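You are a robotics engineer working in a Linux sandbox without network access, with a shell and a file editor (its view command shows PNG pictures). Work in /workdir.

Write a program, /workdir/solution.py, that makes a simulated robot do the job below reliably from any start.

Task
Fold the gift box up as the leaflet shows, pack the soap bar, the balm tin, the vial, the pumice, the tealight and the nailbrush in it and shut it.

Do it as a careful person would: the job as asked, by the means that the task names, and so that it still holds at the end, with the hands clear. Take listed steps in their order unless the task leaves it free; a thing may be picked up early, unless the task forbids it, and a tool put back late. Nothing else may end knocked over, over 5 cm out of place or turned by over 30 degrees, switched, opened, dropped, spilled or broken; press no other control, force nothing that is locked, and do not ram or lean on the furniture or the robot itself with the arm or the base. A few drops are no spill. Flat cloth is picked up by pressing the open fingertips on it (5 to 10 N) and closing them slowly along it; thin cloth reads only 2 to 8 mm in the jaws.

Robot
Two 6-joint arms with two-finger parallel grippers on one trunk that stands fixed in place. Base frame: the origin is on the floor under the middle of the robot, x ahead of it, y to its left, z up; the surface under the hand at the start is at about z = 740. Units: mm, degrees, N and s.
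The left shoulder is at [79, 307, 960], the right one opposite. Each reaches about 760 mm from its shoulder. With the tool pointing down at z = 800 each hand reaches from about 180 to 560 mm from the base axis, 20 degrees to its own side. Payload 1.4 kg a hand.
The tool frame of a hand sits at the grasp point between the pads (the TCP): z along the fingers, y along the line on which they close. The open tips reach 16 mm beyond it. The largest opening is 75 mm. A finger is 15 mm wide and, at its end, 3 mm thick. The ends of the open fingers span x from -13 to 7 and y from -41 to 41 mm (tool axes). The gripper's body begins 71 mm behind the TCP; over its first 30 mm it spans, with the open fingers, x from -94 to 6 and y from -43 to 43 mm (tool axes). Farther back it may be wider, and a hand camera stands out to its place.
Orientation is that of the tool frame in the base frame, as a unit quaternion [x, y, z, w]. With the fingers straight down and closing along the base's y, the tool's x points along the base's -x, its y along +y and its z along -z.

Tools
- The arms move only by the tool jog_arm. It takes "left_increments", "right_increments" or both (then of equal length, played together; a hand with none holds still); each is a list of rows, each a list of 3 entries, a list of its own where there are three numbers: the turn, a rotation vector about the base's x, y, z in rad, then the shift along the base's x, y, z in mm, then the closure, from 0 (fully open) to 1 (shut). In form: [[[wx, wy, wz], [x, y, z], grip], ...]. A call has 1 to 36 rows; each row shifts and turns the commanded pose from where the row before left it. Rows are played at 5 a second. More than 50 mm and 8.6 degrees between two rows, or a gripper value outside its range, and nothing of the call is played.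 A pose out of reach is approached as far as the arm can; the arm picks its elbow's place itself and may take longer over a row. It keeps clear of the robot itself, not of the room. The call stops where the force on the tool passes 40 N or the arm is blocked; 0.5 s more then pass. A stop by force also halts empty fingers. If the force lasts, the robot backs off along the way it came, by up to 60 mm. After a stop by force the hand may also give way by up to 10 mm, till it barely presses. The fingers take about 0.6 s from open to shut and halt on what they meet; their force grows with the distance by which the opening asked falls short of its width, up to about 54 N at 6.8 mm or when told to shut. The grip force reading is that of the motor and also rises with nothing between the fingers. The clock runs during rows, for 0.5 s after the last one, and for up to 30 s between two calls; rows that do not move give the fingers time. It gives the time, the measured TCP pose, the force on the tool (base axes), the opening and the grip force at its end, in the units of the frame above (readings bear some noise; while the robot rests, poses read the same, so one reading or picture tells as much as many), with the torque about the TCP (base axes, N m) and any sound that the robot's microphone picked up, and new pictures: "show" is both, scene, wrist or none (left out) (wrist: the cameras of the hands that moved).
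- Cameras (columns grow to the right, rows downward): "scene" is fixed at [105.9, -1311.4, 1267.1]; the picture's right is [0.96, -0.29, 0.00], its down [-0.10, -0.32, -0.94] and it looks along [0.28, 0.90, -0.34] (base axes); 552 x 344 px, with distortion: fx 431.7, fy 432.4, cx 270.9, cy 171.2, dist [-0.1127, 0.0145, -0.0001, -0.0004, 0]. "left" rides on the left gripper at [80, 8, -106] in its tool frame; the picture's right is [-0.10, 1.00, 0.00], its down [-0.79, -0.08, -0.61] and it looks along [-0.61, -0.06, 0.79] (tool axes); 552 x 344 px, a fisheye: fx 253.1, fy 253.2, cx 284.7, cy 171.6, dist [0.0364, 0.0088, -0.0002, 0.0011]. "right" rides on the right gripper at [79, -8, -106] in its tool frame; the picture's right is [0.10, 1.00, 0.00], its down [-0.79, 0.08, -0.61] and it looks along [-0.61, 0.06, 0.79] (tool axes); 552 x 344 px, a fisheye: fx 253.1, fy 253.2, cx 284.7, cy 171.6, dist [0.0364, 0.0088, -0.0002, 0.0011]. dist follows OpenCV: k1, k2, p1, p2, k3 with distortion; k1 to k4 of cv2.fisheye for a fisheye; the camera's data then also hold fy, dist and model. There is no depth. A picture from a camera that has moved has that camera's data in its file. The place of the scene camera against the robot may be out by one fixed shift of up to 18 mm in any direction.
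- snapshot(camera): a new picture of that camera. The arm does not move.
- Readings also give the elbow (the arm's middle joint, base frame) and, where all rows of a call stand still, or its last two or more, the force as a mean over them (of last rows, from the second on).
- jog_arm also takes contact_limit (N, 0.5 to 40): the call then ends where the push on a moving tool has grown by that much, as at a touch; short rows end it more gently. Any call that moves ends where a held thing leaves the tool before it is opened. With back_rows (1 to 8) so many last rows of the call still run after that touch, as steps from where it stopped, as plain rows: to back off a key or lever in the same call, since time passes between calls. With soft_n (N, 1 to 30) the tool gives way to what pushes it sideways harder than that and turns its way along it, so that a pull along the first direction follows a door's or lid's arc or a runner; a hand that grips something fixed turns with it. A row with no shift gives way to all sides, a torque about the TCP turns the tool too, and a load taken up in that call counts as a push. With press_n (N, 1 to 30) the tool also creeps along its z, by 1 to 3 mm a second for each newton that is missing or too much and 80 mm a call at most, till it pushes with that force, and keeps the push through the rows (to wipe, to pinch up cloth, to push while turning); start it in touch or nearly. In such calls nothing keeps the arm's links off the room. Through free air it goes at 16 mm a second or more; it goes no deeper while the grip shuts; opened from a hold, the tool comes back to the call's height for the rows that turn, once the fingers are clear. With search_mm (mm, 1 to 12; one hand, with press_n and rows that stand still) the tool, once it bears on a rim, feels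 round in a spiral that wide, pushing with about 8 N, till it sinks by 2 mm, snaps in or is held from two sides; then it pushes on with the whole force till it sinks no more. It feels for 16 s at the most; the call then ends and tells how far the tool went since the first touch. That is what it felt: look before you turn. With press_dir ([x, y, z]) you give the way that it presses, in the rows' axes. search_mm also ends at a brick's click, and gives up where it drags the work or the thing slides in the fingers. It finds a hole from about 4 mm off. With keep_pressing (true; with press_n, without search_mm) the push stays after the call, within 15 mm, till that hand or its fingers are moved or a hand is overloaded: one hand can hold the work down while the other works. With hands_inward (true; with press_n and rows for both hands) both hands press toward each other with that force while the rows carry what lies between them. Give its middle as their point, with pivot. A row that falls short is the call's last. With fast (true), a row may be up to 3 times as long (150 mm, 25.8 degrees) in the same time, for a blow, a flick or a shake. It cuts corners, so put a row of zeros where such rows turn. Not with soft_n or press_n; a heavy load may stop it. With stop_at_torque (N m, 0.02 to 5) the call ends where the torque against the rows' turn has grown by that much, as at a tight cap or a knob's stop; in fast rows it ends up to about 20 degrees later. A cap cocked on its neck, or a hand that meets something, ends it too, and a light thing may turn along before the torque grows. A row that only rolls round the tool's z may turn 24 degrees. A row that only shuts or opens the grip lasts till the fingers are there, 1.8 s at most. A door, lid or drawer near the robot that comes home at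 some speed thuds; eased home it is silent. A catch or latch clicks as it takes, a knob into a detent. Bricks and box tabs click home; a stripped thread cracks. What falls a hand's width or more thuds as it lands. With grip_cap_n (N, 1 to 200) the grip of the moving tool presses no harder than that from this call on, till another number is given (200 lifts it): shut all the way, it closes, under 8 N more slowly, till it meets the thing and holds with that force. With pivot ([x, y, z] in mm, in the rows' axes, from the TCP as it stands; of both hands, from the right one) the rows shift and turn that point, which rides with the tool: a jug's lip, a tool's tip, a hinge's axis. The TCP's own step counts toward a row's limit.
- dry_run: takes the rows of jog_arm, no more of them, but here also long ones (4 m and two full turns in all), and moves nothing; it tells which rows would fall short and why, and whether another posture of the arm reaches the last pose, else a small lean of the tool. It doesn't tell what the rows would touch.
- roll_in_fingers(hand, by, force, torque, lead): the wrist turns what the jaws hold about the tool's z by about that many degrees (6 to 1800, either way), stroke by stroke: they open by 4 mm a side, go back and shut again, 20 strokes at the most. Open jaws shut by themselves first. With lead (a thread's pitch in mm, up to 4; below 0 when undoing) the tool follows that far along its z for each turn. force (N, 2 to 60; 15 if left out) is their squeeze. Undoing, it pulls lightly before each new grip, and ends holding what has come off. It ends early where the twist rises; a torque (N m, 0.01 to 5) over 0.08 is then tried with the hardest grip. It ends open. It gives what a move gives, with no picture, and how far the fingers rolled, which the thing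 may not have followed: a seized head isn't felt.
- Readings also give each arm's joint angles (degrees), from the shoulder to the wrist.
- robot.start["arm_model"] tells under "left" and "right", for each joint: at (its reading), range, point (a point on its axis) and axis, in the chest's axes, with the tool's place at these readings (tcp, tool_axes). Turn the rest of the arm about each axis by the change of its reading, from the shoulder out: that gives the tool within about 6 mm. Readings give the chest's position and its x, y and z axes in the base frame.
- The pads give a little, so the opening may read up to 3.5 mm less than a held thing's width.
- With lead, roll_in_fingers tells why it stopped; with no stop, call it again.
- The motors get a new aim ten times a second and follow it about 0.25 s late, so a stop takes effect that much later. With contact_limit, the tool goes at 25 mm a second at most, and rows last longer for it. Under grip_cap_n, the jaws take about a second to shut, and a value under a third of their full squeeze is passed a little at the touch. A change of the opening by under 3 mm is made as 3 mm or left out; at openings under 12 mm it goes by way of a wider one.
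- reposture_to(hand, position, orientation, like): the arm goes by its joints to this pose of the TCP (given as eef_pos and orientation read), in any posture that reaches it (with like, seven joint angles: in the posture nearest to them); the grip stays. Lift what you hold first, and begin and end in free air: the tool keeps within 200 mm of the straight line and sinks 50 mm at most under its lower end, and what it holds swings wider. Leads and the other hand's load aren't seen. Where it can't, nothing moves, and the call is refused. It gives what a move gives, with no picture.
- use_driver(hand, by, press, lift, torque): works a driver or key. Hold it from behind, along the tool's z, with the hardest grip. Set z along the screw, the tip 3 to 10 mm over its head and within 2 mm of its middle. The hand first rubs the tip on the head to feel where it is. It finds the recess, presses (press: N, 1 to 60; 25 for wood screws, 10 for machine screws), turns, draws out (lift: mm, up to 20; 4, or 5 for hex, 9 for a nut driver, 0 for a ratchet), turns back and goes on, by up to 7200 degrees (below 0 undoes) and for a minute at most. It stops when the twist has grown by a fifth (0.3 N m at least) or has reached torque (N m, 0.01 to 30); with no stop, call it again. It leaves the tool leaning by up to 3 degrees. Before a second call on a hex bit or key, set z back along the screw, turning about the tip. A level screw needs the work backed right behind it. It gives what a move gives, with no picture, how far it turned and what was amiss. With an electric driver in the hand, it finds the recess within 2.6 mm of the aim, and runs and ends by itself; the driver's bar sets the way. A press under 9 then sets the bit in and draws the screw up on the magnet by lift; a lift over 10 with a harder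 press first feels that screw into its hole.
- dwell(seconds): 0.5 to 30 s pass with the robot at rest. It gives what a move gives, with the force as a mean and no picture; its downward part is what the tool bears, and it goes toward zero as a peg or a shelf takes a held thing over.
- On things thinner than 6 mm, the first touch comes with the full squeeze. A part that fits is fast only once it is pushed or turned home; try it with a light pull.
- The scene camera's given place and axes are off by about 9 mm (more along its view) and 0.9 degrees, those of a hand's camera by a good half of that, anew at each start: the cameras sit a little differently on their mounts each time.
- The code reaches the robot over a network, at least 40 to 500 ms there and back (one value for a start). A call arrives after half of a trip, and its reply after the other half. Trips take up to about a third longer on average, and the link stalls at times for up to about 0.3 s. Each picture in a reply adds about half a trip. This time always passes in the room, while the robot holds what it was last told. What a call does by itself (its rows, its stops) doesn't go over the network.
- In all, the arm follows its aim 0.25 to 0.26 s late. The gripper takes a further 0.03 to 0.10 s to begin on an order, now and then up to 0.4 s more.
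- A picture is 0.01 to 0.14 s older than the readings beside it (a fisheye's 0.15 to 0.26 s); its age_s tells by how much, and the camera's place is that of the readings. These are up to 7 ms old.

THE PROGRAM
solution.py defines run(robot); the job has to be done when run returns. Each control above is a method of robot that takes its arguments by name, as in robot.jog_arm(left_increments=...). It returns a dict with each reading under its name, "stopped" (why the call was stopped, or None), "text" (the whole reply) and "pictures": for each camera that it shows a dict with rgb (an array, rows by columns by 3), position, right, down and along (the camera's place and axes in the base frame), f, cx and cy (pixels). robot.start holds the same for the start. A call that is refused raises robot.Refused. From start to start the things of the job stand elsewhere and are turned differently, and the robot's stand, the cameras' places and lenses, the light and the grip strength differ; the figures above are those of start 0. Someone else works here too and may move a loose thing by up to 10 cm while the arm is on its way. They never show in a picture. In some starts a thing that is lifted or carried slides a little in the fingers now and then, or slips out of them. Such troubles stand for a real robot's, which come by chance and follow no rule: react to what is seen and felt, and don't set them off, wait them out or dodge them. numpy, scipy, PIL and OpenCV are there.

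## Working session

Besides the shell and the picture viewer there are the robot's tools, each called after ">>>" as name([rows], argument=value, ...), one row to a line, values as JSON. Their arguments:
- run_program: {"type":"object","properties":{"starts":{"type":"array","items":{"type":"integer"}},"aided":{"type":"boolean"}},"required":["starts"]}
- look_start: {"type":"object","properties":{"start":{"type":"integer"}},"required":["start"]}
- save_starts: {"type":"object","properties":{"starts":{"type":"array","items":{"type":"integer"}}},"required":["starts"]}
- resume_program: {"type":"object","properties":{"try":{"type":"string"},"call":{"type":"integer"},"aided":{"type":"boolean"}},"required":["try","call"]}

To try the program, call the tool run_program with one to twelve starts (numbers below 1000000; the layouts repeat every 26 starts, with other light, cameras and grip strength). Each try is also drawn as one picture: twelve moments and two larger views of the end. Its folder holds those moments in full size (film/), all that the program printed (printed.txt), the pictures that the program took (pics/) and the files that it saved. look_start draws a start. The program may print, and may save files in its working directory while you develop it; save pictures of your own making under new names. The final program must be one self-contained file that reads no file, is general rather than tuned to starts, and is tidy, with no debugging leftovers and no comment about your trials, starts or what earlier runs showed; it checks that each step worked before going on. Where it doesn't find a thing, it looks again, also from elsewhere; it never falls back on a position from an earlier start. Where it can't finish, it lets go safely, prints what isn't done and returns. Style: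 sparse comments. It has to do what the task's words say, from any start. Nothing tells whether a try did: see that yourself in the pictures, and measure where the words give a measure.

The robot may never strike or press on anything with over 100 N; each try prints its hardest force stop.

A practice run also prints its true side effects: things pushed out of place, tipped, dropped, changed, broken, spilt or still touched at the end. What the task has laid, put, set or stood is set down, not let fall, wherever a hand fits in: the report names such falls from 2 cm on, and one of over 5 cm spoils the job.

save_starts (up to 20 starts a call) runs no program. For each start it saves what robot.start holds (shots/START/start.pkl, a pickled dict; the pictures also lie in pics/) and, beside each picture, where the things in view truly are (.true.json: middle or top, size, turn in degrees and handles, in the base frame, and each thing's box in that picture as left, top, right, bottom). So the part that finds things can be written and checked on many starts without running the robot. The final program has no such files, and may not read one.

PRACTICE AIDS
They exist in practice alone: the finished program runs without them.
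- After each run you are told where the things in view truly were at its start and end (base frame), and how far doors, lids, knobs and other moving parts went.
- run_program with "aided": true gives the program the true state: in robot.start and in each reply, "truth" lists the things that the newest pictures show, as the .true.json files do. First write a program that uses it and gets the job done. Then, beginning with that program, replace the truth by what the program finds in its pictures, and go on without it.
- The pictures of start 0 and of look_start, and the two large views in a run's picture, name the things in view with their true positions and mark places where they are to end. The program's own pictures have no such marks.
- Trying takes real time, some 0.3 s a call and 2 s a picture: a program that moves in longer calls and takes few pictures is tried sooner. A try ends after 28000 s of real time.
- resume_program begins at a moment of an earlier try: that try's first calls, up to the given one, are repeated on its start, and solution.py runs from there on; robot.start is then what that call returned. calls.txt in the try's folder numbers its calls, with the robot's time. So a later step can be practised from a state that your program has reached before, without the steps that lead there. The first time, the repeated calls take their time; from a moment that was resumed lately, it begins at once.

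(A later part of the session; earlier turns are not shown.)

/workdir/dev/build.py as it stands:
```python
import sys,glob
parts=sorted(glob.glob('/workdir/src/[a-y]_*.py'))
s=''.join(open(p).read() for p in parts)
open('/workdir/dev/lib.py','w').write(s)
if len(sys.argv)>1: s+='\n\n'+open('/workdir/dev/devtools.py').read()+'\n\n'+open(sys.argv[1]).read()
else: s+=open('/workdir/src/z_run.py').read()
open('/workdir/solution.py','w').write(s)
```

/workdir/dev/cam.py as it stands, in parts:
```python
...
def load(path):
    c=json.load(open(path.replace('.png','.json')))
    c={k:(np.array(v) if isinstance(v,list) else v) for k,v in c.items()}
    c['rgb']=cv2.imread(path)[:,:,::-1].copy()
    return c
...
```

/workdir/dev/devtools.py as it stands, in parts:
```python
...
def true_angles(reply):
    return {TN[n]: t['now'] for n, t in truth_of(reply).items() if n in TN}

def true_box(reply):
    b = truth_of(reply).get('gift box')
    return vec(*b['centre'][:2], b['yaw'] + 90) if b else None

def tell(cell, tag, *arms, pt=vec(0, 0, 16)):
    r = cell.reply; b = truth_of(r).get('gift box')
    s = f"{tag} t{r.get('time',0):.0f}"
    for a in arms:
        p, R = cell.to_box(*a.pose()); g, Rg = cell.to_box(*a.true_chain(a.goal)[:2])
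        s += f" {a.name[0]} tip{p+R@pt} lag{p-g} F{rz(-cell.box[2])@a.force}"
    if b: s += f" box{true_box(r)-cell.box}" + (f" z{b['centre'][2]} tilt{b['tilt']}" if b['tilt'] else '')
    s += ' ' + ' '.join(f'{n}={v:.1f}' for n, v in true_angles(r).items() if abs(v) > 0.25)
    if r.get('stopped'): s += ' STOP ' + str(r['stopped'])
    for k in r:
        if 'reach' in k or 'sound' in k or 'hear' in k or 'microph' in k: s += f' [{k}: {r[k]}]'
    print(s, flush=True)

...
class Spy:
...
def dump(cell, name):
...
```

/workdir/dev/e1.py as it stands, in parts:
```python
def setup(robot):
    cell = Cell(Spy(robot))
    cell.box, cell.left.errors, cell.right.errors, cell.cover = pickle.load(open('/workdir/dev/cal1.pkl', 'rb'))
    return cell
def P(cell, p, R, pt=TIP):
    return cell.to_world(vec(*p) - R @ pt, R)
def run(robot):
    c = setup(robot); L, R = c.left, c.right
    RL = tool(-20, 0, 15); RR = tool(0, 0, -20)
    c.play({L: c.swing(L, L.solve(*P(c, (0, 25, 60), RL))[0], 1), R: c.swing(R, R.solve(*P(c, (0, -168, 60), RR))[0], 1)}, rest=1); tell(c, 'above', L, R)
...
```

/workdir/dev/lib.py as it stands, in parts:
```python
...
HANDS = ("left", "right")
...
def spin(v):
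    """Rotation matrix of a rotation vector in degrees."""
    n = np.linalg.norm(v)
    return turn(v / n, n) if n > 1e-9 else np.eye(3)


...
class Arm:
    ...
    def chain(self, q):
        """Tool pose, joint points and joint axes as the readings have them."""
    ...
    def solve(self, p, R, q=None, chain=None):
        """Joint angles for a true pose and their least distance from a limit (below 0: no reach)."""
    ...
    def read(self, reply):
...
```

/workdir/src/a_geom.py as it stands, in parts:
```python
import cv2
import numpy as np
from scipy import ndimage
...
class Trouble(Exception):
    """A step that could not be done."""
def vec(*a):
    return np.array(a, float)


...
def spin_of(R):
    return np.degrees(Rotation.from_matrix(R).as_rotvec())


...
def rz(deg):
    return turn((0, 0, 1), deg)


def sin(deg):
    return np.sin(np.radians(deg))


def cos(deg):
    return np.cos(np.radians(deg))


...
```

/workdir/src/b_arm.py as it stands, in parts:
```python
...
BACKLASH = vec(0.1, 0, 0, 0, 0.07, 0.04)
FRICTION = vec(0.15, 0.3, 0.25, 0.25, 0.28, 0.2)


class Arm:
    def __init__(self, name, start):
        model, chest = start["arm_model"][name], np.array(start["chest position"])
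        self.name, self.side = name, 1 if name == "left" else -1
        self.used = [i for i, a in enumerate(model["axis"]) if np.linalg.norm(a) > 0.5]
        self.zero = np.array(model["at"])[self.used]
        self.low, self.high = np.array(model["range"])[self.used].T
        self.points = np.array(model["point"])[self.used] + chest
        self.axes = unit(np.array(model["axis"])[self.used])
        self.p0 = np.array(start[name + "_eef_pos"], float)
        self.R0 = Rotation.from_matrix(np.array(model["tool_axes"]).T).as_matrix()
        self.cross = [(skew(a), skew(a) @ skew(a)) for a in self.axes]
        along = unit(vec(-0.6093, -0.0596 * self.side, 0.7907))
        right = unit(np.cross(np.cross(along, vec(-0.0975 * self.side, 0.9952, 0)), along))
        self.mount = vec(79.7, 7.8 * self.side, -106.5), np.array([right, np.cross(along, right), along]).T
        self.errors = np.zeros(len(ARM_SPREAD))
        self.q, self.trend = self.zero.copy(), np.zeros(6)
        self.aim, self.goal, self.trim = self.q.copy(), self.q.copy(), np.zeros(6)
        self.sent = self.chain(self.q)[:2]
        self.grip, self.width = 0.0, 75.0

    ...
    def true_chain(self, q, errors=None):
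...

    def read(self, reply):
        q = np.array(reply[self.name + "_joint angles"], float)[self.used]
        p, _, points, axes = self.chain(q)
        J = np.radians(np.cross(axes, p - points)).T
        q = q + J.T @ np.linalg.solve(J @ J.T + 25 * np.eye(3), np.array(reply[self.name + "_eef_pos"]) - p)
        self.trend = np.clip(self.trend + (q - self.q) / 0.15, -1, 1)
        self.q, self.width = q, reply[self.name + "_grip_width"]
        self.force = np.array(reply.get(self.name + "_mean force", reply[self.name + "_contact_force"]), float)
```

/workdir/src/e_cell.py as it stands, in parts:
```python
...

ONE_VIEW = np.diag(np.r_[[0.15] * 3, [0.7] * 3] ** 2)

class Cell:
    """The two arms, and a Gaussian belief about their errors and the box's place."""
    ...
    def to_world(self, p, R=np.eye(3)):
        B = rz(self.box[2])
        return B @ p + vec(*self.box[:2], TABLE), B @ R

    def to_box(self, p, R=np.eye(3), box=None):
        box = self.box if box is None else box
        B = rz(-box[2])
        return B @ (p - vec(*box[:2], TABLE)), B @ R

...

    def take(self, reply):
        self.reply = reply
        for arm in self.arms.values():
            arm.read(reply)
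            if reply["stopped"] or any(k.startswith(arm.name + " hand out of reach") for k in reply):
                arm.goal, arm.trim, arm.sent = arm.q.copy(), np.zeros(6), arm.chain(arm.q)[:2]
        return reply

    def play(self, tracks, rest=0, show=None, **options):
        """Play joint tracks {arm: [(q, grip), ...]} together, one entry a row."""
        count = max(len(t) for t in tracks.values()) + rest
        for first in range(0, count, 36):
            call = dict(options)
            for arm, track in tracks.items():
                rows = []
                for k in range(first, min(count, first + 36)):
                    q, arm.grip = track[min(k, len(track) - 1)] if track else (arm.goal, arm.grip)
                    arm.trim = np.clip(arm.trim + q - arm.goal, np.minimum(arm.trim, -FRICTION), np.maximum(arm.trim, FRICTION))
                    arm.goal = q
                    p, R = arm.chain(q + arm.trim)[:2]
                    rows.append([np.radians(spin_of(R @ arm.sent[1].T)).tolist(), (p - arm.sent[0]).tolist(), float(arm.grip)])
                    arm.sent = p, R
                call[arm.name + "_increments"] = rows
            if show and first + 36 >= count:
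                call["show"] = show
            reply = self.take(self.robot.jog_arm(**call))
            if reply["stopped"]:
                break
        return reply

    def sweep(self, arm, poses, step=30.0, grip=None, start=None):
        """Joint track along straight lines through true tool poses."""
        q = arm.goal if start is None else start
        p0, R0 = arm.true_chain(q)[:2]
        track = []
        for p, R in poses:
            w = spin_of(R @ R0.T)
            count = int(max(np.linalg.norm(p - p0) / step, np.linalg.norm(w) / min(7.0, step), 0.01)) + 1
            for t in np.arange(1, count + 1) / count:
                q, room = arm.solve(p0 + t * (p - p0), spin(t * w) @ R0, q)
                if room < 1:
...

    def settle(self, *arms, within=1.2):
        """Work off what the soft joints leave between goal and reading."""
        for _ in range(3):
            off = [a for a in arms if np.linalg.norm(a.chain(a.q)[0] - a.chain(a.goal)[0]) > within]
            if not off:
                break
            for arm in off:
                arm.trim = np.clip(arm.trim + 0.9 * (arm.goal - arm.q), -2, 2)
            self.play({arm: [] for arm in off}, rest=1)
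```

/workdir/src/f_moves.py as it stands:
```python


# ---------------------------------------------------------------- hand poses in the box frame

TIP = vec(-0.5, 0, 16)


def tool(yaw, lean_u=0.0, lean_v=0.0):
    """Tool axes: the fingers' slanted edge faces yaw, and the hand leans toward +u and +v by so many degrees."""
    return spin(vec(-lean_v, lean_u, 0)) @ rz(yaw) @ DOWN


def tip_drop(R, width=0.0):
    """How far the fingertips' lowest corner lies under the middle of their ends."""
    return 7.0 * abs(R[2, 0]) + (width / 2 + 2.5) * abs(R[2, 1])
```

```bash
cd /workdir; head -20 runs/011_start1/printed.txt
```

```text
down t8 l tip[-2.4 17.4  1.6] lag[-1.6 -2.3 31.5] F[-4.   5.1 14.5] box[-2.7 -3.7 -0.3] 
in 18 t11 l tip[-14.3 -14.3  17.7] lag[-1.6 -2.4 31.3] F[-3.2  5.7 14.4] r tip[  -0.5 -156.2   -0.4] lag[ -0.3 -17.1  -0.5] F[ 0.5 -4.9  2.9] box[-2.7 -3.7 -0.3] 
 up 2 t12 r tip[  -0.3 -156.4    0.8] lag[ -0.1 -17.3  -3.4] F[ 0.8 -4.3 -1.4] box[-2.7 -3.7 -0.3] sideR=1.2
 up 5 t13 r tip[  -0.2 -156.4    2.4] lag[  0.  -17.2  -4.9] F[ 1.9 -4.3 -2.4] box[-2.7 -3.7 -0.3] sideR=2.8
 up 8 t14 r tip[  -0.2 -156.3    4.2] lag[ -0.1 -17.1  -6.1] F[ 1.8 -4.6 -3.1] box[-2.7 -3.7 -0.3] sideR=5.1
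 up 11 t16 r tip[  -0.5 -156.3    6.7] lag[ -0.3 -17.1  -6.6] F[ 3.2 -2.7 -4.1] box[-2.7 -3.7 -0.3] sideR=6.6
 up 14 t17 r tip[   0.9 -142.6   12.5] lag[ 0.7 -4.3 -2.3] F[0.7 0.1 0. ] box[-2.7 -3.7 -0.3] sideR=0.5
 up 18 t18 r tip[   2.8 -141.    16.9] lag[ 2.5 -2.8 -1.7] F[ 0.2  0.4 -1.8] box[-2.7 -3.7 -0.3] sideR=0.5
 up 22 t19 r tip[   2.4 -141.3   20.1] lag[ 2.2 -3.1 -2.6] F[ 0.5 -1.1 -0.7] box[-2.7 -3.7 -0.3] sideR=0.5
off t21 r tip[  -0.7 -168.4   15.2] lag[-0.5 -0.3 -1. ] F[ 1.6  1.5 -1.2] box[-2.7 -3.7 -0.3] sideR=0.5
in 28 t25 l tip[-14.  -14.4  17.9] lag[-1.4 -2.5 31.4] F[-2.7  6.1 14.4] r tip[  -1.1 -156.2   -0.3] lag[ -1.2 -26.2  -2. ] F[-0.  -7.5  0.9] box[-2.7 -3.7 -0.3] 
 up 2 t26 r tip[  -1.1 -156.1    1. ] lag[ -1.3 -26.1  -4.8] F[ 1.6 -4.9 -1.9] box[-2.7 -3.7 -0.3] sideR=1.8
 up 5 t27 r tip[  -1.1 -156.     2. ] lag[ -1.2 -26.   -6.7] F[ 1.1 -5.3 -2.4] box[-2.7 -3.7 -0.3] sideR=3.1
 up 8 t28 r tip[  -1.1 -155.9    4.3] lag[ -1.3 -26.   -7.5] F[ 3.3 -4.  -1. ] box[-2.7 -3.7 -0.3] sideR=5.7
 up 11 t30 r tip[  -1.  -155.8    6.5] lag[ -1.2 -25.9  -8.2] F[ 1.9 -5.6 -2.8] box[-2.7 -3.7 -0.3] sideR=8.1
 up 14 t31 r tip[  -6.2 -137.6   12.5] lag[-6.2 -9.  -2.8] F[-0.  -0.8 -1.2] box[-2.7 -3.7 -0.3] 
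 up 18 t32 r tip[   0.4 -132.8   17.5] lag[ 0.1 -4.5 -1.3] F[-0.8 -0.5 -0.9] box[-2.7 -3.7 -0.3] 
 up 22 t33 r tip[   2.1 -130.9   20.6] lag[ 1.9 -2.7 -2.1] F[ 0.7  0.8 -1.1] box[-2.7 -3.7 -0.3] 
off t35 r tip[  -0.8 -168.1   15.4] lag[-0.7 -0.  -0.7] F[-2.2  0.4  0.4] box[-2.7 -3.7 -0.3] 
down t37 r tip[  -0.7 -162.9    1. ] lag[-0.7  1.2  0.9] F[-0.6 -0.4  1.9] box[-2.7 -3.7 -0.3] 
```

```bash
cd /workdir; cat > dev/t10.py <<'E'
import sys,pickle; sys.path.insert(0,'/workdir/dev')
from lib import *
np.set_printoptions(precision=2,suppress=True,linewidth=170)
st=pickle.load(open('/workdir/shots/1/start.pkl','rb'))
rows=[]
for f in sys.argv[1:]:
    log=pickle.load(open(f,'rb'))
    for h in HANDS:
        a=Arm(h,st); p,R=a.sent; q=a.q.copy()
        for k,kw,r in log:
            for w,d,g in kw.get(h+'_increments',[]): p=p+d; R=spin(np.degrees(w))@R
            if h+'_eef_pos' not in r: continue
            a.read(r)
            qc,_=a.solve(p,R,a.q,a.chain)
            pp,RR,pts,ax=a.chain(a.q)
            F=a.force; T=np.array(r[h+'_wrist_torque'])
            tau=np.cross(ax,pp-pts)@F/1000+ax@T
            rows.append(np.r_[np.radians(a.q-qc),tau])
rows=np.array(rows)
for j in range(6):
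    x,y=rows[:,j],rows[:,6+j]; k=x@y/(x@x); print(j,'k',round(k,1),'k2',round(y@y/(x@y),1),'res',np.std(y-k*x).round(3),'max',np.abs(y).max().round(2),np.degrees(np.abs(x).max()).round(2))
E
python dev/t10.py runs/009_start1/log.pkl
```

```text
0 k 30.8 k2 153.5 res 0.236 max 0.81 1.0
1 k 70.3 k2 75.3 res 0.403 max 2.75 1.88
2 k 41.0 k2 69.7 res 0.36 max 1.41 1.0
3 k 15.7 k2 25.5 res 0.281 max 0.9 2.01
4 k 16.5 k2 33.6 res 0.121 max 0.44 1.0
5 k 5.3 k2 12.2 res 0.037 max 0.17 1.09
```

```bash
cd /workdir; python - <<'E'
s=open('src/b_arm.py').read()
s=s.replace('''FRICTION = vec(0.15, 0.3, 0.25, 0.25, 0.28, 0.2)
''','''FRICTION = vec(0.15, 0.3, 0.25, 0.25, 0.28, 0.2)
STIFFNESS = vec(80, 80, 80, 20, 20, 10)
''')
s=s.replace('''        self.aim, self.goal, self.trim = self.q.copy(), self.q.copy(), np.zeros(6)
''','''        self.goal, self.trim, self.bias = self.q.copy(), np.zeros(6), np.zeros(6)
''')
s=s.replace('''    def read(self, reply):''','''    def strain(self, q, point, push):
        """How far the joints' aims must lead for a point of the tool to push with that force."""
        p, R, points, axes = self.true_chain(q)
        return np.degrees(np.cross(axes, p + R @ point - points) @ push / 1000 / STIFFNESS)

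    def pushing(self, point):
        """The force that the joints' lag tells at a point of the tool."""
        p, R, points, axes = self.true_chain(self.q)
        torque = np.radians(self.goal + self.bias + self.trim - FRICTION * self.trend - self.q) * STIFFNESS
        weight = 1 / (FRICTION * STIFFNESS)
        return np.linalg.lstsq(weight[:, None] * np.cross(axes, p + R @ point - points) / 1000, weight * torque, rcond=None)[0]

    def read(self, reply):''')
open('src/b_arm.py','w').write(s)
s=open('src/e_cell.py').read()
a=s.index('    def take(self'); b=s.index('    def settle(')
s=s[:a]+'''    def take(self, reply):
        self.reply = reply
        for arm in self.arms.values():
            arm.read(reply)
            if reply["stopped"] or any(k.startswith(arm.name + " hand out of reach") for k in reply):
                arm.goal, arm.trim, arm.bias, arm.sent = arm.q.copy(), np.zeros(6), np.zeros(6), arm.chain(arm.q)[:2]
        return reply

    def play(self, tracks, rest=0, show=None, **options):
        """Play joint tracks {arm: [(q, grip, bias), ...]} together, one entry a row."""
        count = max(len(t) for t in tracks.values()) + rest
        for first in range(0, count, 36):
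            call = dict(options)
            for arm, track in tracks.items():
                rows = []
                for k in range(first, min(count, first + 36)):
                    q, arm.grip, arm.bias = track[min(k, len(track) - 1)] if track else (arm.goal, arm.grip, arm.bias)
                    arm.trim = np.clip(arm.trim + q - arm.goal, np.minimum(arm.trim, -FRICTION), np.maximum(arm.trim, FRICTION))
                    arm.goal = q
                    p, R = arm.chain(q + arm.trim + arm.bias)[:2]
                    rows.append([np.radians(spin_of(R @ arm.sent[1].T)).tolist(), (p - arm.sent[0]).tolist(), float(arm.grip)])
                    arm.sent = p, R
                call[arm.name + "_increments"] = rows
            if show and first + 36 >= count:
                call["show"] = show
            reply = self.take(self.robot.jog_arm(**call))
            if reply["stopped"]:
                break
        return reply

    def joints(self, arm, aim, near=None):
        q, room = arm.solve(*self.to_world(aim.at - aim.R @ aim.point, aim.R), near)
        if room < 1:
            raise Trouble(f"the {arm.name} hand cannot reach {aim.at.round()} of the box")
        return q

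    def sweep(self, arm, aims, step=30.0, start=None):
        """Joint track along straight lines through aims."""
        q, grip, bias = start or (arm.goal, arm.grip, arm.bias)
        track = []
        for aim in aims:
            p, R = self.to_box(*arm.true_chain(q)[:2])
            p, w, grip0, bias0 = p + R @ aim.point, spin_of(aim.R @ R.T), grip, bias
            grip = grip if aim.grip is None else aim.grip
            bias = arm.strain(self.joints(arm, aim, q), aim.point, rz(self.box[2]) @ aim.push)
            size = np.linalg.norm(aim.at - p) / step, np.linalg.norm(w) / min(6.0, step), np.abs(bias - bias0).max() / 1.5
            count = int(max(size)) + 1
            for t in np.arange(1, count + 1) / count:
                q = self.joints(arm, aim._replace(at=p + t * (aim.at - p), R=spin(t * w) @ R), q)
                track.append((q, grip0 + t * (grip - grip0), bias0 + t * (bias - bias0)))
        return track

    def swing(self, arm, aim, start=None):
        """Joint track straight from joint angles to joint angles."""
        q0, grip, _ = start or (arm.goal, arm.grip, arm.bias)
        q = self.joints(arm, aim)
        poses = [arm.chain(q0 + t * (q - q0))[:2] for t in np.linspace(0, 1, 7)]
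        size = max(max(np.linalg.norm(b[0] - a[0]) / 40, np.linalg.norm(spin_of(b[1] @ a[1].T)) / 7.5)
                   for a, b in zip(poses, poses[1:]))
        count = int(6 * size) + 1
        return [(q0 + (q - q0) * k / count, grip if aim.grip is None else aim.grip, np.zeros(6)) for k in range(1, count + 1)]

'''+s[b:]
s=s.replace('''ONE_VIEW =''','''TIP = vec(-0.5, 0, 16)
# A point of the tool at a place in the box frame, with the tool's axes, its closure and its push.
Aim = namedtuple("Aim", "at R point grip push", defaults=(TIP, None, np.zeros(3)))
ONE_VIEW =''')
open('src/e_cell.py','w').write(s)
s=open('src/f_moves.py').read().replace('TIP = vec(-0.5, 0, 16)\n\n','')
open('src/f_moves.py','w').write(s)
s=open('src/a_geom.py').read().replace('import cv2\n','from collections import namedtuple\n\nimport cv2\n')
open('src/a_geom.py','w').write(s)
s=open('dev/devtools.py').read()
s=s.replace('''s += f" {a.name[0]} tip{p+R@pt} lag{p-g} F{rz(-cell.box[2])@a.force}"''','''k = pt if a is arms[-1] else TIP
        s += f" {a.name[0]} tip{p+R@k} lag{p+R@k-g-Rg@k} rot{spin_of(R@Rg.T)} F{-rz(-cell.box[2])@a.force} P{rz(-cell.box[2])@a.pushing(k)}"''').replace("pt=vec(0, 0, 16)","pt=TIP")
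s=s.replace('''    if b: s += f" box{true_box(r)-cell.box}"''','''    if b: s += f" box{true_box(r)}"''')
s+='''
def setup(robot):
    cell = Cell(Spy(robot))
    cell.box, cell.left.errors, cell.right.errors, cell.cover = pickle.load(open('/workdir/dev/cal1.pkl', 'rb'))
    return cell

def A(at, R, point=TIP, grip=None, push=(0, 0, 0)):
    return Aim(vec(*at), R, point, grip, vec(*push))
'''
open('dev/devtools.py','w').write(s)
E
cat > dev/e2.py <<'E'
def run(robot):
    c = setup(robot); L, R = c.left, c.right
    RL = tool(-20, 0, 25); RR = tool(0, 0, -10); pt = vec(-0.5, -37.5, 16)
    c.play({L: c.swing(L, A((0, 20, 60), RL, grip=1)), R: c.swing(R, A((0, -166, 60), RR, pt, 0))}, rest=1)
    c.play({L: c.sweep(L, [A((0, 20, 10), RL)], 15), R: c.sweep(R, [A((0, -166, 10), RR, pt)], 15)}, rest=1)
    c.play({L: c.sweep(L, [A((0, 20, 3), RL, push=(0, 0, -3)), A((0, 20, 3), RL, push=(0, 0, -20))], 5)}, rest=1); tell(c, 'down', L)
    for N in (10, 15):
        c.play({R: c.sweep(R, [A((0, -166, 0), RR, pt, push=(0, 0, -1)), A((0, -156, 0), RR, pt, push=(0, 0, -1)), A((0, -156, 0), RR, pt, push=(0, N, -1))], 4)}, rest=1); tell(c, f'in {N}', L, R, pt=pt)
        for a in (3, 6, 9, 12, 15, 18, 22, 26, 30, 35, 40):
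            c.play({R: c.sweep(R, [A((0, -106.4 - 49.6 * cos(a), 49.6 * sin(a)), RR, pt, push=(0, N * cos(a), 2 - N * sin(a)))], 3)}, rest=1); tell(c, f' up {a}', R, pt=pt)
            if a > 6 and true_angles(c.reply)['sideR'] < 2: break
        c.play({R: c.sweep(R, [A((0, -168, 25), RR, pt)], 6)}, rest=1); tell(c, f'off', R, pt=pt)
        if true_angles(c.reply)['sideR'] > 8: break
    RR = tool(0, 0, -30)
    if true_angles(c.reply)['sideR'] > 4:
      c.play({R: c.sweep(R, [A((0, -166, 12), RR, pt), A((0, -164, 0), RR, pt)], 5)}, rest=1); tell(c, f'down', R, pt=pt)
      for v, w in ((-150, 0), (-145, 5), (-138, 12), (-130, 20), (-120, 26), (-108, 30), (-130, 30), (-95, 30), (-130, 30), (-85, 25), (-130, 30)):
        c.play({R: c.sweep(R, [A((0, v, w), RR, pt)], 6)}, rest=1, show='both' if v == -85 else None); tell(c, f'to {v} {w}', R, pt=pt)
      c.take(c.robot.dwell(seconds=10)); tell(c, 'dwell', L)
    pickle.dump(c.robot.log, open('log.pkl', 'wb'))
E
python dev/build.py dev/e2.py
```

```text
(no output)
```

>>> run_program(starts=[1], aided=true)

```text
start 1: the program ran to its end; ended at 34 s after 23 calls; force stops 0; side effects: gift box is still touched; picture: runs/012_start1/film.png
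truly, at the start (base frame, mm): gift box middle [362.0, -56.0, 741.0], turned -97.0 degrees; soap bar middle [357.0, 182.0, 757.0], turned -96.0 degrees; gift box inside top [364.0, -56.0, 743.0], turned -97.0 degrees; balm tin middle [440.0, 167.0, 757.0], turned -110.0 degrees; vial middle [524.0, 151.0, 757.0], turned -103.0 degrees; pumice middle [339.0, -346.0, 757.0], turned 59.0 degrees; tealight middle [418.0, -379.0, 756.0], turned 67.0 degrees; nailbrush middle [496.0, -413.0, 757.0], turned 73.0 degrees; yellow t-shirt middle [492.0, 481.0, 773.0], its own corners (two of the hem, then the upper outer ends) [[507.0, 525.0, 741.0], [512.0, 470.0, 741.0], [511.0, 382.0, 741.0], [441.0, 526.0, 741.0]], the middle of its top edge [490.0, 451.0, 797.0], 19% lying open; muslin middle [504.0, -653.0, 754.0], its own corners [[494.0, -583.0, 741.0], [440.0, -628.0, 741.0], [534.0, -691.0, 767.0], [579.0, -621.0, 741.0]], 22% lying open; brush board middle [418.0, -379.0, 744.0], turned 67.0 degrees; soap board middle [440.0, 167.0, 744.0], turned -100.0 degrees; gift box left front ear middle [276.0, 86.0, 741.0], turned to -0.0 degrees (shut 90.0, open 0.0); gift box left side middle [378.0, 74.0, 741.0], turned to 0.0 degrees (shut 90.0, open 0.0)
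truly, at the end (base frame, mm): gift box middle [362.0, -56.0, 741.0], turned -97.0 degrees; soap bar middle [357.0, 182.0, 757.0], turned -96.0 degrees; gift box inside top [364.0, -56.0, 743.0], turned -97.0 degrees; balm tin middle [440.0, 167.0, 757.0], turned -110.0 degrees; vial middle [524.0, 151.0, 757.0], turned -103.0 degrees; pumice middle [339.0, -346.0, 757.0], turned 59.0 degrees; tealight middle [418.0, -379.0, 756.0], turned 67.0 degrees; nailbrush middle [496.0, -413.0, 757.0], turned 73.0 degrees; gift box right side middle [347.0, -186.0, 743.0], turned to 3.2 degrees (shut 90.0, open 0.0); gift box front wall middle [262.0, -44.0, 741.0], turned to 0.0 degrees (shut 90.0, open 0.0); gift box left side middle [377.0, 75.0, 741.0], turned to 0.0 degrees (shut 90.0, open 0.0); gift box back wall middle [463.0, -67.0, 741.0], turned to 0.0 degrees (shut 90.0, open 0.0); gift box right front ear middle [245.0, -174.0, 743.0], turned to -0.0 degrees (shut 90.0, open 0.0); gift box right back ear middle [447.0, -197.0, 743.0], turned to 0.0 degrees (shut 90.0, open 0.0); gift box wall top middle [234.0, -41.0, 742.0], turned to -0.0 degrees (shut 90.0, open 0.0); gift box left front ear middle [276.0, 86.0, 742.0], turned to 0.0 degrees (shut 90.0, open 0.0)
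truly, parts that move: gift box left front ear turns from 90 (shut) to 0 (open) degrees: -0 at the start, -0 to -0 on the way, 0 at the end; gift box left side turns from 90 (shut) to 0 (open) degrees: 0 at the start, 0 to 0 on the way, 0 at the end; gift box right side turns from 90 (shut) to 0 (open) degrees: 0 at the start, 0 to 18.4 on the way, 3.2 at the end; gift box front wall turns from 90 (shut) to 0 (open) degrees: -0 at the start, -0 to -0 on the way, 0 at the end; gift box right front ear turns from 90 (shut) to 0 (open) degrees: -0 at the start, -0 to -0 on the way, -0 at the end; gift box back wall turns from 90 (shut) to 0 (open) degrees: -0 at the start, -0 to -0 on the way, 0 at the end; gift box right back ear turns from 90 (shut) to 0 (open) degrees: 0 at the start, 0 to 0 on the way, 0 at the end; gift box wall top turns from 90 (shut) to 0 (open) degrees: -0 at the start, -0 to -0 on the way, -0 at the end
8 -153.5    7.3] lag[-0.8  1.9 -0.5] rot[-0.7  0.1  0.1] F[-0.2  7.6  3.6] P[0.4 9.5 0.2] box[362. -56.  -7.] sideR=8.5
 up 12 t14 r tip[  -0.9 -153.1    8.3] lag[-0.8  1.8 -2. ] rot[-0.7  0.   0. ] F[-1.   6.5  3.6] P[0.2 9.3 1. ] box[362. -56.  -7.] sideR=9.9
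 up 15 t15 r tip[  -2.9 -131.7   11.2] lag[-2.9 22.6 -1.7] rot[3.3 0.5 0.5] F[0.4 0.4 1. ] P[0.8 2.  3.4] box[362. -56.  -7.] 
off t16 r tip[  -3.6 -165.6   25.2] lag[-3.6  2.4  0.2] rot[0.4 0.6 0.1] F[3.6 0.6 0.9] P[ 0.4 -0.1 -0. ] box[362. -56.  -7.] 
in 15 t20 l tip[-5.8 21.6 -0.1] lag[-5.8  1.6 -3.1] rot[-0.8  1.1 -0.1] F[ -1.   -1.6 -19. ] P[ -0.7  -0.1 -20.3] r tip[  -0.8 -152.9    0.4] lag[-0.8  3.1  0.4] rot[-0.3  0.3  0.1] F[ 0.7 11.1  1.1] P[ 0.4 14.4 -1.8] box[362. -56.  -7.] sideR=0.3
 up 3 t21 r tip[  -0.9 -152.5    3.6] lag[-0.9  3.4  1. ] rot[-1.1  0.2 -0.1] F[-0.2  9.4  1.5] P[ 0.8 14.3 -1.5] box[362. -56.  -7.] sideR=4.1
 up 6 t22 r tip[  -0.9 -152.2    6.8] lag[-0.9  3.6  1.7] rot[-1.1  0.1 -0.1] F[-1.1 10.2  2.5] P[ 0.9 14.2 -1.9] box[362. -56.  -7.] sideR=7.9
 up 9 t23 r tip[  -0.9 -152.2    7.5] lag[-0.9  3.2 -0.3] rot[-1.1  0.1 -0.1] F[-0.6  8.3  3.1] P[ 0.6 14.  -1.2] box[362. -56.  -7.] sideR=8.9
 up 12 t24 r tip[  -1.  -151.9    9.7] lag[-1.   3.  -0.6] rot[-1.  -0.1 -0. ] F[-1.2  7.9  1.6] P[ 0.6 13.7 -0.4] box[362. -56.  -7.] sideR=11.3
 up 15 t25 r tip[  -1.3 -151.5   10.8] lag[-1.3  2.8 -2. ] rot[-1.2 -0.2  0. ] F[-1.7  9.7  0.1] P[ 0.4 13.5 -0.1] box[362. -56.  -7.] sideR=12.8
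 up 18 t26 r tip[  -1.2 -151.3   12.1] lag[-1.2  2.3 -3.2] rot[-1.4 -0.3 -0. ] F[-0.8  8.9  3.7] P[ 0.2 13.2 -0.5] box[362. -56.  -7.] sideR=14.1
 up 22 t27 r tip[  -1.1 -151.2   12.5] lag[-1.1  1.2 -6.1] rot[-1.4 -0.3 -0. ] F[-2.   7.1  3.1] P[-0.2 12.8  0.9] box[362. -56.  -7.] sideR=14.5
 up 26 t28 r tip[  -1.2 -150.5   16.1] lag[-1.2  0.5 -5.7] rot[-1.6 -0.2 -0.1] F[-0.5  8.6  2.6] P[-0.2 12.6 -0.9] box[362. -56.  -7.] sideR=18.4
 up 30 t30 r tip[   1.6 -113.1   23.2] lag[ 1.6 36.3 -1.6] rot[ 5.6 -1.   0.5] F[-3.4 -0.1  2.1] P[-0.2  0.8  2. ] box[362. -56.  -7.] sideR=3.2
 up 35 t31 r tip[   5.  -109.5   26.9] lag[ 5.  37.5 -1.6] rot[ 6.2 -1.3  0.7] F[ 0.4 -0.4 -0.2] P[-0.3  0.5  0.3] box[362. -56.  -7.] sideR=3.2
 up 40 t32 r tip[   3.2 -108.5   28.1] lag[ 3.2 35.9 -3.8] rot[ 6.  -0.9  0.5] F[0.1 0.6 0.4] P[-0.1 -0.1  0.1] box[362. -56.  -7.] sideR=3.2
off t34 r tip[   0.8 -164.4   24.9] lag[ 0.8  3.6 -0.1] rot[ 0.9 -0.3 -0.1] F[-0.9 -0.6  1.3] P[ 0.  -0.3  0.2] box[362. -56.  -7.] sideR=3.2
```

```bash
cd /workdir; head -16 runs/012_start1/printed.txt | cut -c1-230; python dev/t10.py runs/012_start1/log.pkl
```

```text
down t7 l tip[-5.7 21.5  0. ] lag[-5.7  1.5 -3. ] rot[-0.6  0.9 -0.1] F[ -1.    0.1 -19.5] P[ -0.6  -0.  -19.9] box[362. -56.  -7.] 
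in 10 t10 l tip[-5.7 21.5  0.1] lag[-5.7  1.5 -2.9] rot[-0.6  0.9 -0.1] F[ -1.7  -0.7 -19.6] P[ -0.6  -0.1 -20. ] r tip[  -0.7 -153.8    0.3] lag[-0.6  2.2  0.3] rot[-0.2  0.3  0.1] F[1.8 7.5 0.1] P[ 0.3  9.7 -1.7] box[362. -56.  
 up 3 t11 r tip[  -0.7 -153.5    3.5] lag[-0.7  2.4  0.9] rot[-0.7  0.2  0.1] F[-0.3  6.8  2.1] P[ 0.6  9.7 -0.7] box[362. -56.  -7.] sideR=3.9
 up 6 t12 r tip[  -0.5 -153.4    6.1] lag[-0.5  2.3  0.9] rot[-0.7  0.1  0.1] F[1.4 6.4 3.4] P[ 0.6  9.7 -0.5] box[362. -56.  -7.] sideR=6.7
 up 9 t13 r tip[  -0.8 -153.5    7.3] lag[-0.8  1.9 -0.5] rot[-0.7  0.1  0.1] F[-0.2  7.6  3.6] P[0.4 9.5 0.2] box[362. -56.  -7.] sideR=8.5
 up 12 t14 r tip[  -0.9 -153.1    8.3] lag[-0.8  1.8 -2. ] rot[-0.7  0.   0. ] F[-1.   6.5  3.6] P[0.2 9.3 1. ] box[362. -56.  -7.] sideR=9.9
 up 15 t15 r tip[  -2.9 -131.7   11.2] lag[-2.9 22.6 -1.7] rot[3.3 0.5 0.5] F[0.4 0.4 1. ] P[0.8 2.  3.4] box[362. -56.  -7.] 
off t16 r tip[  -3.6 -165.6   25.2] lag[-3.6  2.4  0.2] rot[0.4 0.6 0.1] F[3.6 0.6 0.9] P[ 0.4 -0.1 -0. ] box[362. -56.  -7.] 
in 15 t20 l tip[-5.8 21.6 -0.1] lag[-5.8  1.6 -3.1] rot[-0.8  1.1 -0.1] F[ -1.   -1.6 -19. ] P[ -0.7  -0.1 -20.3] r tip[  -0.8 -152.9    0.4] lag[-0.8  3.1  0.4] rot[-0.3  0.3  0.1] F[ 0.7 11.1  1.1] P[ 0.4 14.4 -1.8] box[362. -56
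 up 3 t21 r tip[  -0.9 -152.5    3.6] lag[-0.9  3.4  1. ] rot[-1.1  0.2 -0.1] F[-0.2  9.4  1.5] P[ 0.8 14.3 -1.5] box[362. -56.  -7.] sideR=4.1
 up 6 t22 r tip[  -0.9 -152.2    6.8] lag[-0.9  3.6  1.7] rot[-1.1  0.1 -0.1] F[-1.1 10.2  2.5] P[ 0.9 14.2 -1.9] box[362. -56.  -7.] sideR=7.9
 up 9 t23 r tip[  -0.9 -152.2    7.5] lag[-0.9  3.2 -0.3] rot[-1.1  0.1 -0.1] F[-0.6  8.3  3.1] P[ 0.6 14.  -1.2] box[362. -56.  -7.] sideR=8.9
 up 12 t24 r tip[  -1.  -151.9    9.7] lag[-1.   3.  -0.6] rot[-1.  -0.1 -0. ] F[-1.2  7.9  1.6] P[ 0.6 13.7 -0.4] box[362. -56.  -7.] sideR=11.3
 up 15 t25 r tip[  -1.3 -151.5   10.8] lag[-1.3  2.8 -2. ] rot[-1.2 -0.2  0. ] F[-1.7  9.7  0.1] P[ 0.4 13.5 -0.1] box[362. -56.  -7.] sideR=12.8
 up 18 t26 r tip[  -1.2 -151.3   12.1] lag[-1.2  2.3 -3.2] rot[-1.4 -0.3 -0. ] F[-0.8  8.9  3.7] P[ 0.2 13.2 -0.5] box[362. -56.  -7.] sideR=14.1
 up 22 t27 r tip[  -1.1 -151.2   12.5] lag[-1.1  1.2 -6.1] rot[-1.4 -0.3 -0. ] F[-2.   7.1  3.1] P[-0.2 12.8  0.9] box[362. -56.  -7.] sideR=14.5
0 k 72.1 k2 74.5 res 0.253 max 2.91 2.52
1 k 72.7 k2 73.3 res 0.487 max 8.83 6.46
2 k 108.2 k2 117.4 res 0.715 max 4.87 2.13
3 k 9.7 k2 13.4 res 0.239 max 1.12 4.89
4 k 11.5 k2 11.6 res 0.109 max 1.8 8.59
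5 k 10.3 k2 10.6 res 0.048 max 0.51 3.31
```

```bash
cd /workdir; sed -i 's/STIFFNESS = vec(80, 80, 80, 20, 20, 10)/STIFFNESS = vec(78, 78, 80, 11, 11, 10)/' src/b_arm.py
python - <<'E'
s=open('/workdir/dev/devtools.py').read()
s=s.replace(" rot{spin_of(R@Rg.T)} F{-rz(-cell.box[2])@a.force}","")
open('/workdir/dev/devtools.py','w').write(s)
E
cat > dev/e2.py <<'E'
def run(robot):
    c = setup(robot); L, R = c.left, c.right
    RL = tool(-20, 0, 25); RR = tool(0, 0, -10); pt = vec(-0.5, -37.5, 16)
    c.play({L: c.swing(L, A((0, 20, 60), RL, grip=1)), R: c.swing(R, A((0, -166, 60), RR, pt, 0))}, rest=1)
    c.play({L: c.sweep(L, [A((0, 20, 10), RL)], 15), R: c.sweep(R, [A((0, -166, 10), RR, pt)], 15)}, rest=1)
    c.play({L: c.sweep(L, [A((0, 20, 3), RL, push=(0, 0, -3)), A((0, 20, 3), RL, push=(0, 0, -24))], 5)}, rest=1); tell(c, 'down', L)
    for N in (16,):
        c.play({R: c.sweep(R, [A((0, -166, 0), RR, pt, push=(0, 0, -1)), A((0, -156, 0), RR, pt, push=(0, 0, -1)), A((0, -156, 0), RR, pt, push=(0, N, -1))], 4)}, rest=1); tell(c, f'in {N}', L, R, pt=pt)
        for a in (5, 10, 15, 20, 25, 30, 35, 40):
            f = 4.5 * min(1, a / 15)
            c.play({R: c.sweep(R, [A((0, -106.4 - 49.6 * cos(a), 49.6 * sin(a)), RR, pt, push=(0, N * cos(a) + f * sin(a), f * cos(a) - N * sin(a)))], 3)}, rest=1); tell(c, f' up {a}', R, pt=pt)
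            if a > 6 and true_angles(c.reply)['sideR'] < a - 14: break
        c.play({R: c.sweep(R, [A((0, -165, 22), RR, pt)], 6)}, rest=1); tell(c, f'off', R, pt=pt)
    if true_angles(c.reply)['sideR'] > 6:
      c.play({R: c.sweep(R, [A((0, -164, 1), RR, pt)], 5)}, rest=1); tell(c, f'down', R, pt=pt)
      for a in (25, 35, 50, 70, 90, -1, 110, -1, 125, -1, 140, -1):
        if a < 0:
            c.play({R: c.sweep(R, [A((0, -135, 32), RR, pt)], 10)}, rest=1); tell(c, f'rel', R, pt=pt)
            c.take(c.robot.dwell(seconds=5)); tell(c, 'dwell', R, pt=pt); continue
        r = 49.6 if a < 80 else 36
        f = 4.5 * 49.6 / r; n = max(0, 1 - a / 70) * 8
        c.play({R: c.sweep(R, [A((0, -106.4 - r * cos(a), r * sin(a) - (14 if a < 80 else 0)), RR, pt, push=(0, f * sin(a) + n * cos(a), f * cos(a) - n * sin(a)))], 6)}, rest=1, show='both' if a == 125 else None); tell(c, f'to {a}', R, pt=pt)
      c.take(c.robot.dwell(seconds=20)); tell(c, 'dwell', L)
    pickle.dump(c.robot.log, open('log.pkl', 'wb'))
E
python dev/build.py dev/e2.py
```

```text
(no output)
```

>>> run_program(starts=[1], aided=true)

```text
start 1: the program ran to its end; ended at 90 s after 31 calls; force stops 0; side effects: gift box is still touched; picture: runs/013_start1/film.png
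truly, at the start (base frame, mm): gift box middle [362.0, -56.0, 741.0], turned -97.0 degrees; soap bar middle [357.0, 182.0, 757.0], turned -96.0 degrees; gift box inside top [364.0, -56.0, 743.0], turned -97.0 degrees; balm tin middle [440.0, 167.0, 757.0], turned -110.0 degrees; vial middle [524.0, 151.0, 757.0], turned -103.0 degrees; pumice middle [339.0, -346.0, 757.0], turned 59.0 degrees; tealight middle [418.0, -379.0, 756.0], turned 67.0 degrees; nailbrush middle [496.0, -413.0, 757.0], turned 73.0 degrees; yellow t-shirt middle [492.0, 481.0, 773.0], its own corners (two of the hem, then the upper outer ends) [[507.0, 525.0, 741.0], [512.0, 470.0, 741.0], [511.0, 382.0, 741.0], [441.0, 526.0, 741.0]], the middle of its top edge [490.0, 451.0, 797.0], 19% lying open; muslin middle [504.0, -653.0, 754.0], its own corners [[494.0, -583.0, 741.0], [440.0, -628.0, 741.0], [534.0, -691.0, 767.0], [579.0, -621.0, 741.0]], 22% lying open; brush board middle [418.0, -379.0, 744.0], turned 67.0 degrees; soap board middle [440.0, 167.0, 744.0], turned -100.0 degrees; gift box left front ear middle [276.0, 86.0, 741.0], turned to -0.0 degrees (shut 90.0, open 0.0); gift box left side middle [378.0, 74.0, 741.0], turned to 0.0 degrees (shut 90.0, open 0.0)
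truly, at the end (base frame, mm): gift box middle [363.0, -52.0, 741.0], turned -96.0 degrees; soap bar middle [357.0, 182.0, 757.0], turned -96.0 degrees; gift box inside top [364.0, -53.0, 743.0], turned -96.0 degrees; balm tin middle [440.0, 167.0, 757.0], turned -110.0 degrees; vial middle [524.0, 151.0, 757.0], turned -103.0 degrees; pumice middle [339.0, -346.0, 757.0], turned 59.0 degrees; tealight middle [418.0, -379.0, 756.0], turned 67.0 degrees; nailbrush middle [496.0, -413.0, 757.0], turned 73.0 degrees; gift box right side middle [350.0, -168.0, 764.0], turned to 67.5 degrees (shut 90.0, open 0.0); gift box front wall middle [262.0, -41.0, 741.0], turned to 0.0 degrees (shut 90.0, open 0.0); gift box left side middle [377.0, 78.0, 742.0], turned to 0.1 degrees (shut 90.0, open 0.0); gift box right front ear middle [248.0, -156.0, 764.0], turned to -0.0 degrees (shut 90.0, open 0.0); gift box right back ear middle [450.0, -179.0, 764.0], turned to 0.0 degrees (shut 90.0, open 0.0); gift box back wall middle [463.0, -64.0, 741.0], turned to 0.1 degrees (shut 90.0, open 0.0); gift box wall top middle [234.0, -38.0, 742.0], turned to -0.0 degrees (shut 90.0, open 0.0); gift box left front ear middle [275.0, 89.0, 742.0], turned to 0.0 degrees (shut 90.0, open 0.0)
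truly, parts that move: gift box left front ear turns from 90 (shut) to 0 (open) degrees: -0 at the start, -0 to -0 on the way, 0 at the end; gift box left side turns from 90 (shut) to 0 (open) degrees: 0 at the start, 0 to 0.1 on the way, 0.1 at the end; gift box right side turns from 90 (shut) to 0 (open) degrees: 0 at the start, 0 to 128.9 on the way, 67.5 at the end; gift box front wall turns from 90 (shut) to 0 (open) degrees: -0 at the start, -0 to -0 on the way, 0 at the end; gift box right front ear turns from 90 (shut) to 0 (open) degrees: -0 at the start, -0 to -0 on the way, -0 at the end; gift box back wall turns from 90 (shut) to 0 (open) degrees: -0 at the start, -0 to 0.1 on the way, 0.1 at the end; gift box right back ear turns from 90 (shut) to 0 (open) degrees: 0 at the start, 0 to 0 on the way, 0 at the end; gift box wall top turns from 90 (shut) to 0 (open) degrees: -0 at the start, -0 to -0 on the way, -0 at the end
.6  6.4 -3.5] P[-0.  15.   1.7] box[363. -53.  -6.] sideR=15.5
 up 25 t18 r tip[  -0.6 -145.1   17.7] lag[-0.6  6.2 -3.3] P[ 0.1 15.3 -0.5] box[363. -53.  -6.] sideR=20.4
 up 30 t19 r tip[  -0.9 -144.1   19.3] lag[-0.9  5.2 -5.5] P[-0.1 15.1 -0.3] box[363. -52.  -6.] sideR=22.7
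 up 35 t20 r tip[  -1.  -143.7   20.4] lag[-1.   3.3 -8.1] P[-0.3 14.9 -0.1] box[363. -52.  -6.] sideR=23.8
 up 40 t21 r tip[  -1.1 -142.3   23.8] lag[-1.1  2.1 -8.1] P[-0.4 14.7 -1.5] box[363. -52.  -6.] sideR=28.2
off t24 r tip[  -0.3 -161.7   22.1] lag[-0.3  3.3  0.1] P[ 0.  -0.7 -0.6] box[363. -52.  -6.] sideR=8.3
down t25 r tip[  -1.1 -162.     0.9] lag[-1.1  2.  -0.1] P[ 0.1 -0.5  0.4] box[363. -52.  -6.] sideR=8.3
to 25 t27 r tip[  -1.1 -148.6    8.3] lag[-1.   2.7  1.3] P[0.4 5.7 0. ] box[363. -52.  -6.] sideR=14.7
to 35 t28 r tip[  -1.3 -146.3   14.3] lag[-1.3  0.8 -0.2] P[0.  5.8 1.8] box[363. -52.  -6.] sideR=22.5
to 50 t30 r tip[  -1.  -142.4   22.8] lag[-1.  -4.1 -1.2] P[-0.1  5.8  1.9] box[363. -52.  -6.] sideR=33.1
to 70 t31 r tip[  -1.2 -130.6   35.7] lag[-1.2 -7.2  3. ] P[-0.1  6.  -0.5] box[363. -52.  -6.] sideR=53.6
to 90 t32 r tip[ -0.5 -97.   40.9] lag[-0.4  9.4  4.9] P[ 0.7  4.5 -2.2] box[363. -52.  -6.] sideR=98.3
rel t34 r tip[  -2.1 -134.7   31.1] lag[-2.   0.3 -0.9] P[-0.   0.1  0.9] box[363. -52.  -6.] sideR=50.1
dwell t39 r tip[  -2.1 -134.7   31.1] lag[-2.   0.2 -0.9] P[-0.   0.2  0.8] box[363. -52.  -6.] sideR=49.9
to 110 t42 r tip[ -0.6 -89.8  31.5] lag[-0.5  4.3 -2.3] P[ 0.3  4.3 -0.4] box[363. -52.  -6.] sideR=113.6
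rel t43 r tip[  -2.  -135.5   31.3] lag[-2.  -0.5 -0.7] P[-0.1  0.2  0.8] box[363. -52.  -6.] sideR=56.6
dwell t49 r tip[  -1.8 -135.3   31.5] lag[-1.8 -0.3 -0.5] P[-0.1  0.   0.6] box[363. -52.  -6.] sideR=56.6
to 125 t51 r tip[  0.2 -85.2  26.6] lag[ 0.3  0.5 -2.9] P[-0.1  4.7 -1.7] box[363. -52.  -6.] sideR=124.6
rel t53 r tip[   0.8 -136.9   29.2] lag[ 0.8 -1.9 -2.8] P[-0.5  0.6  1.9] box[363. -52.  -6.] sideR=63.0
dwell t59 r tip[   0.6 -136.8   29.4] lag[ 0.6 -1.8 -2.6] P[-0.5  0.4  1.9] box[363. -52.  -6.] sideR=63.0
to 140 t62 r tip[  0.4 -87.6  20. ] lag[ 0.4 -8.7 -3.1] P[-0.5  5.1 -3.1] box[363. -52.  -6.] sideR=128.9
rel t64 r tip[  -0.1 -140.    31.5] lag[-0.1 -5.  -0.5] P[-0.3  0.8  0.5] box[363. -52.  -6.] sideR=67.5
dwell t69 r tip[   0.3 -139.7   31.6] lag[ 0.3 -4.7 -0.4] P[-0.3  0.7  0.6] box[363. -52.  -6.] sideR=67.5
dwell t90 l tip[-7.  26.3 -1.6] lag[-7.   6.2 -4.6] P[ -0.1  -1.1 -24.5] box[363. -52.  -6.] sideR=67.5
```

```bash
cd /workdir; head -13 runs/013_start1/printed.txt | cut -c1-230; python dev/t10.py runs/013_start1/log.pkl
```

```text
down t8 l tip[-5.  23.7 -1.1] lag[-5.   3.7 -4.1] P[ -0.1   0.2 -22.2] box[362. -56.  -7.] 
in 16 t12 l tip[-5.8 24.4 -1.5] lag[-5.8  4.3 -4.5] P[ -0.1  -0.1 -22.4] r tip[  -1.4 -151.3    0.1] lag[-1.3  4.7  0.1] P[ 0.3 14.8 -1. ] box[362. -55.  -7.] 
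 up 5 t13 r tip[  -1.4 -149.9    3.8] lag[-1.4  5.9 -0.5] P[ 0.1 15.2  1. ] box[362. -55.  -7.] sideR=4.1
 up 10 t14 r tip[  -1.1 -148.9    8.3] lag[-1.1  6.3 -0.3] P[ 0.1 15.4  0.8] box[362. -54.  -7.] sideR=9.4
 up 15 t15 r tip[  -0.8 -147.7   12.3] lag[-0.8  6.6 -0.5] P[ 0.1 15.3  1.1] box[363. -53.  -6.] sideR=14.1
 up 20 t16 r tip[  -0.7 -146.6   13.4] lag[-0.6  6.4 -3.5] P[-0.  15.   1.7] box[363. -53.  -6.] sideR=15.5
 up 25 t18 r tip[  -0.6 -145.1   17.7] lag[-0.6  6.2 -3.3] P[ 0.1 15.3 -0.5] box[363. -53.  -6.] sideR=20.4
 up 30 t19 r tip[  -0.9 -144.1   19.3] lag[-0.9  5.2 -5.5] P[-0.1 15.1 -0.3] box[363. -52.  -6.] sideR=22.7
 up 35 t20 r tip[  -1.  -143.7   20.4] lag[-1.   3.3 -8.1] P[-0.3 14.9 -0.1] box[363. -52.  -6.] sideR=23.8
 up 40 t21 r tip[  -1.1 -142.3   23.8] lag[-1.1  2.1 -8.1] P[-0.4 14.7 -1.5] box[363. -52.  -6.] sideR=28.2
off t24 r tip[  -0.3 -161.7   22.1] lag[-0.3  3.3  0.1] P[ 0.  -0.7 -0.6] box[363. -52.  -6.] sideR=8.3
down t25 r tip[  -1.1 -162.     0.9] lag[-1.1  2.  -0.1] P[ 0.1 -0.5  0.4] box[363. -52.  -6.] sideR=8.3
to 25 t27 r tip[  -1.1 -148.6    8.3] lag[-1.   2.7  1.3] P[0.4 5.7 0. ] box[363. -52.  -6.] sideR=14.7
0 k 75.2 k2 78.1 res 0.31 max 4.21 3.21
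1 k 77.0 k2 77.3 res 0.417 max 10.66 7.58
2 k 81.5 k2 83.0 res 0.462 max 5.5 3.55
3 k 10.0 k2 12.7 res 0.271 max 1.96 8.33
4 k 10.4 k2 10.5 res 0.111 max 2.64 13.94
5 k 9.8 k2 10.0 res 0.056 max 0.78 3.94
```

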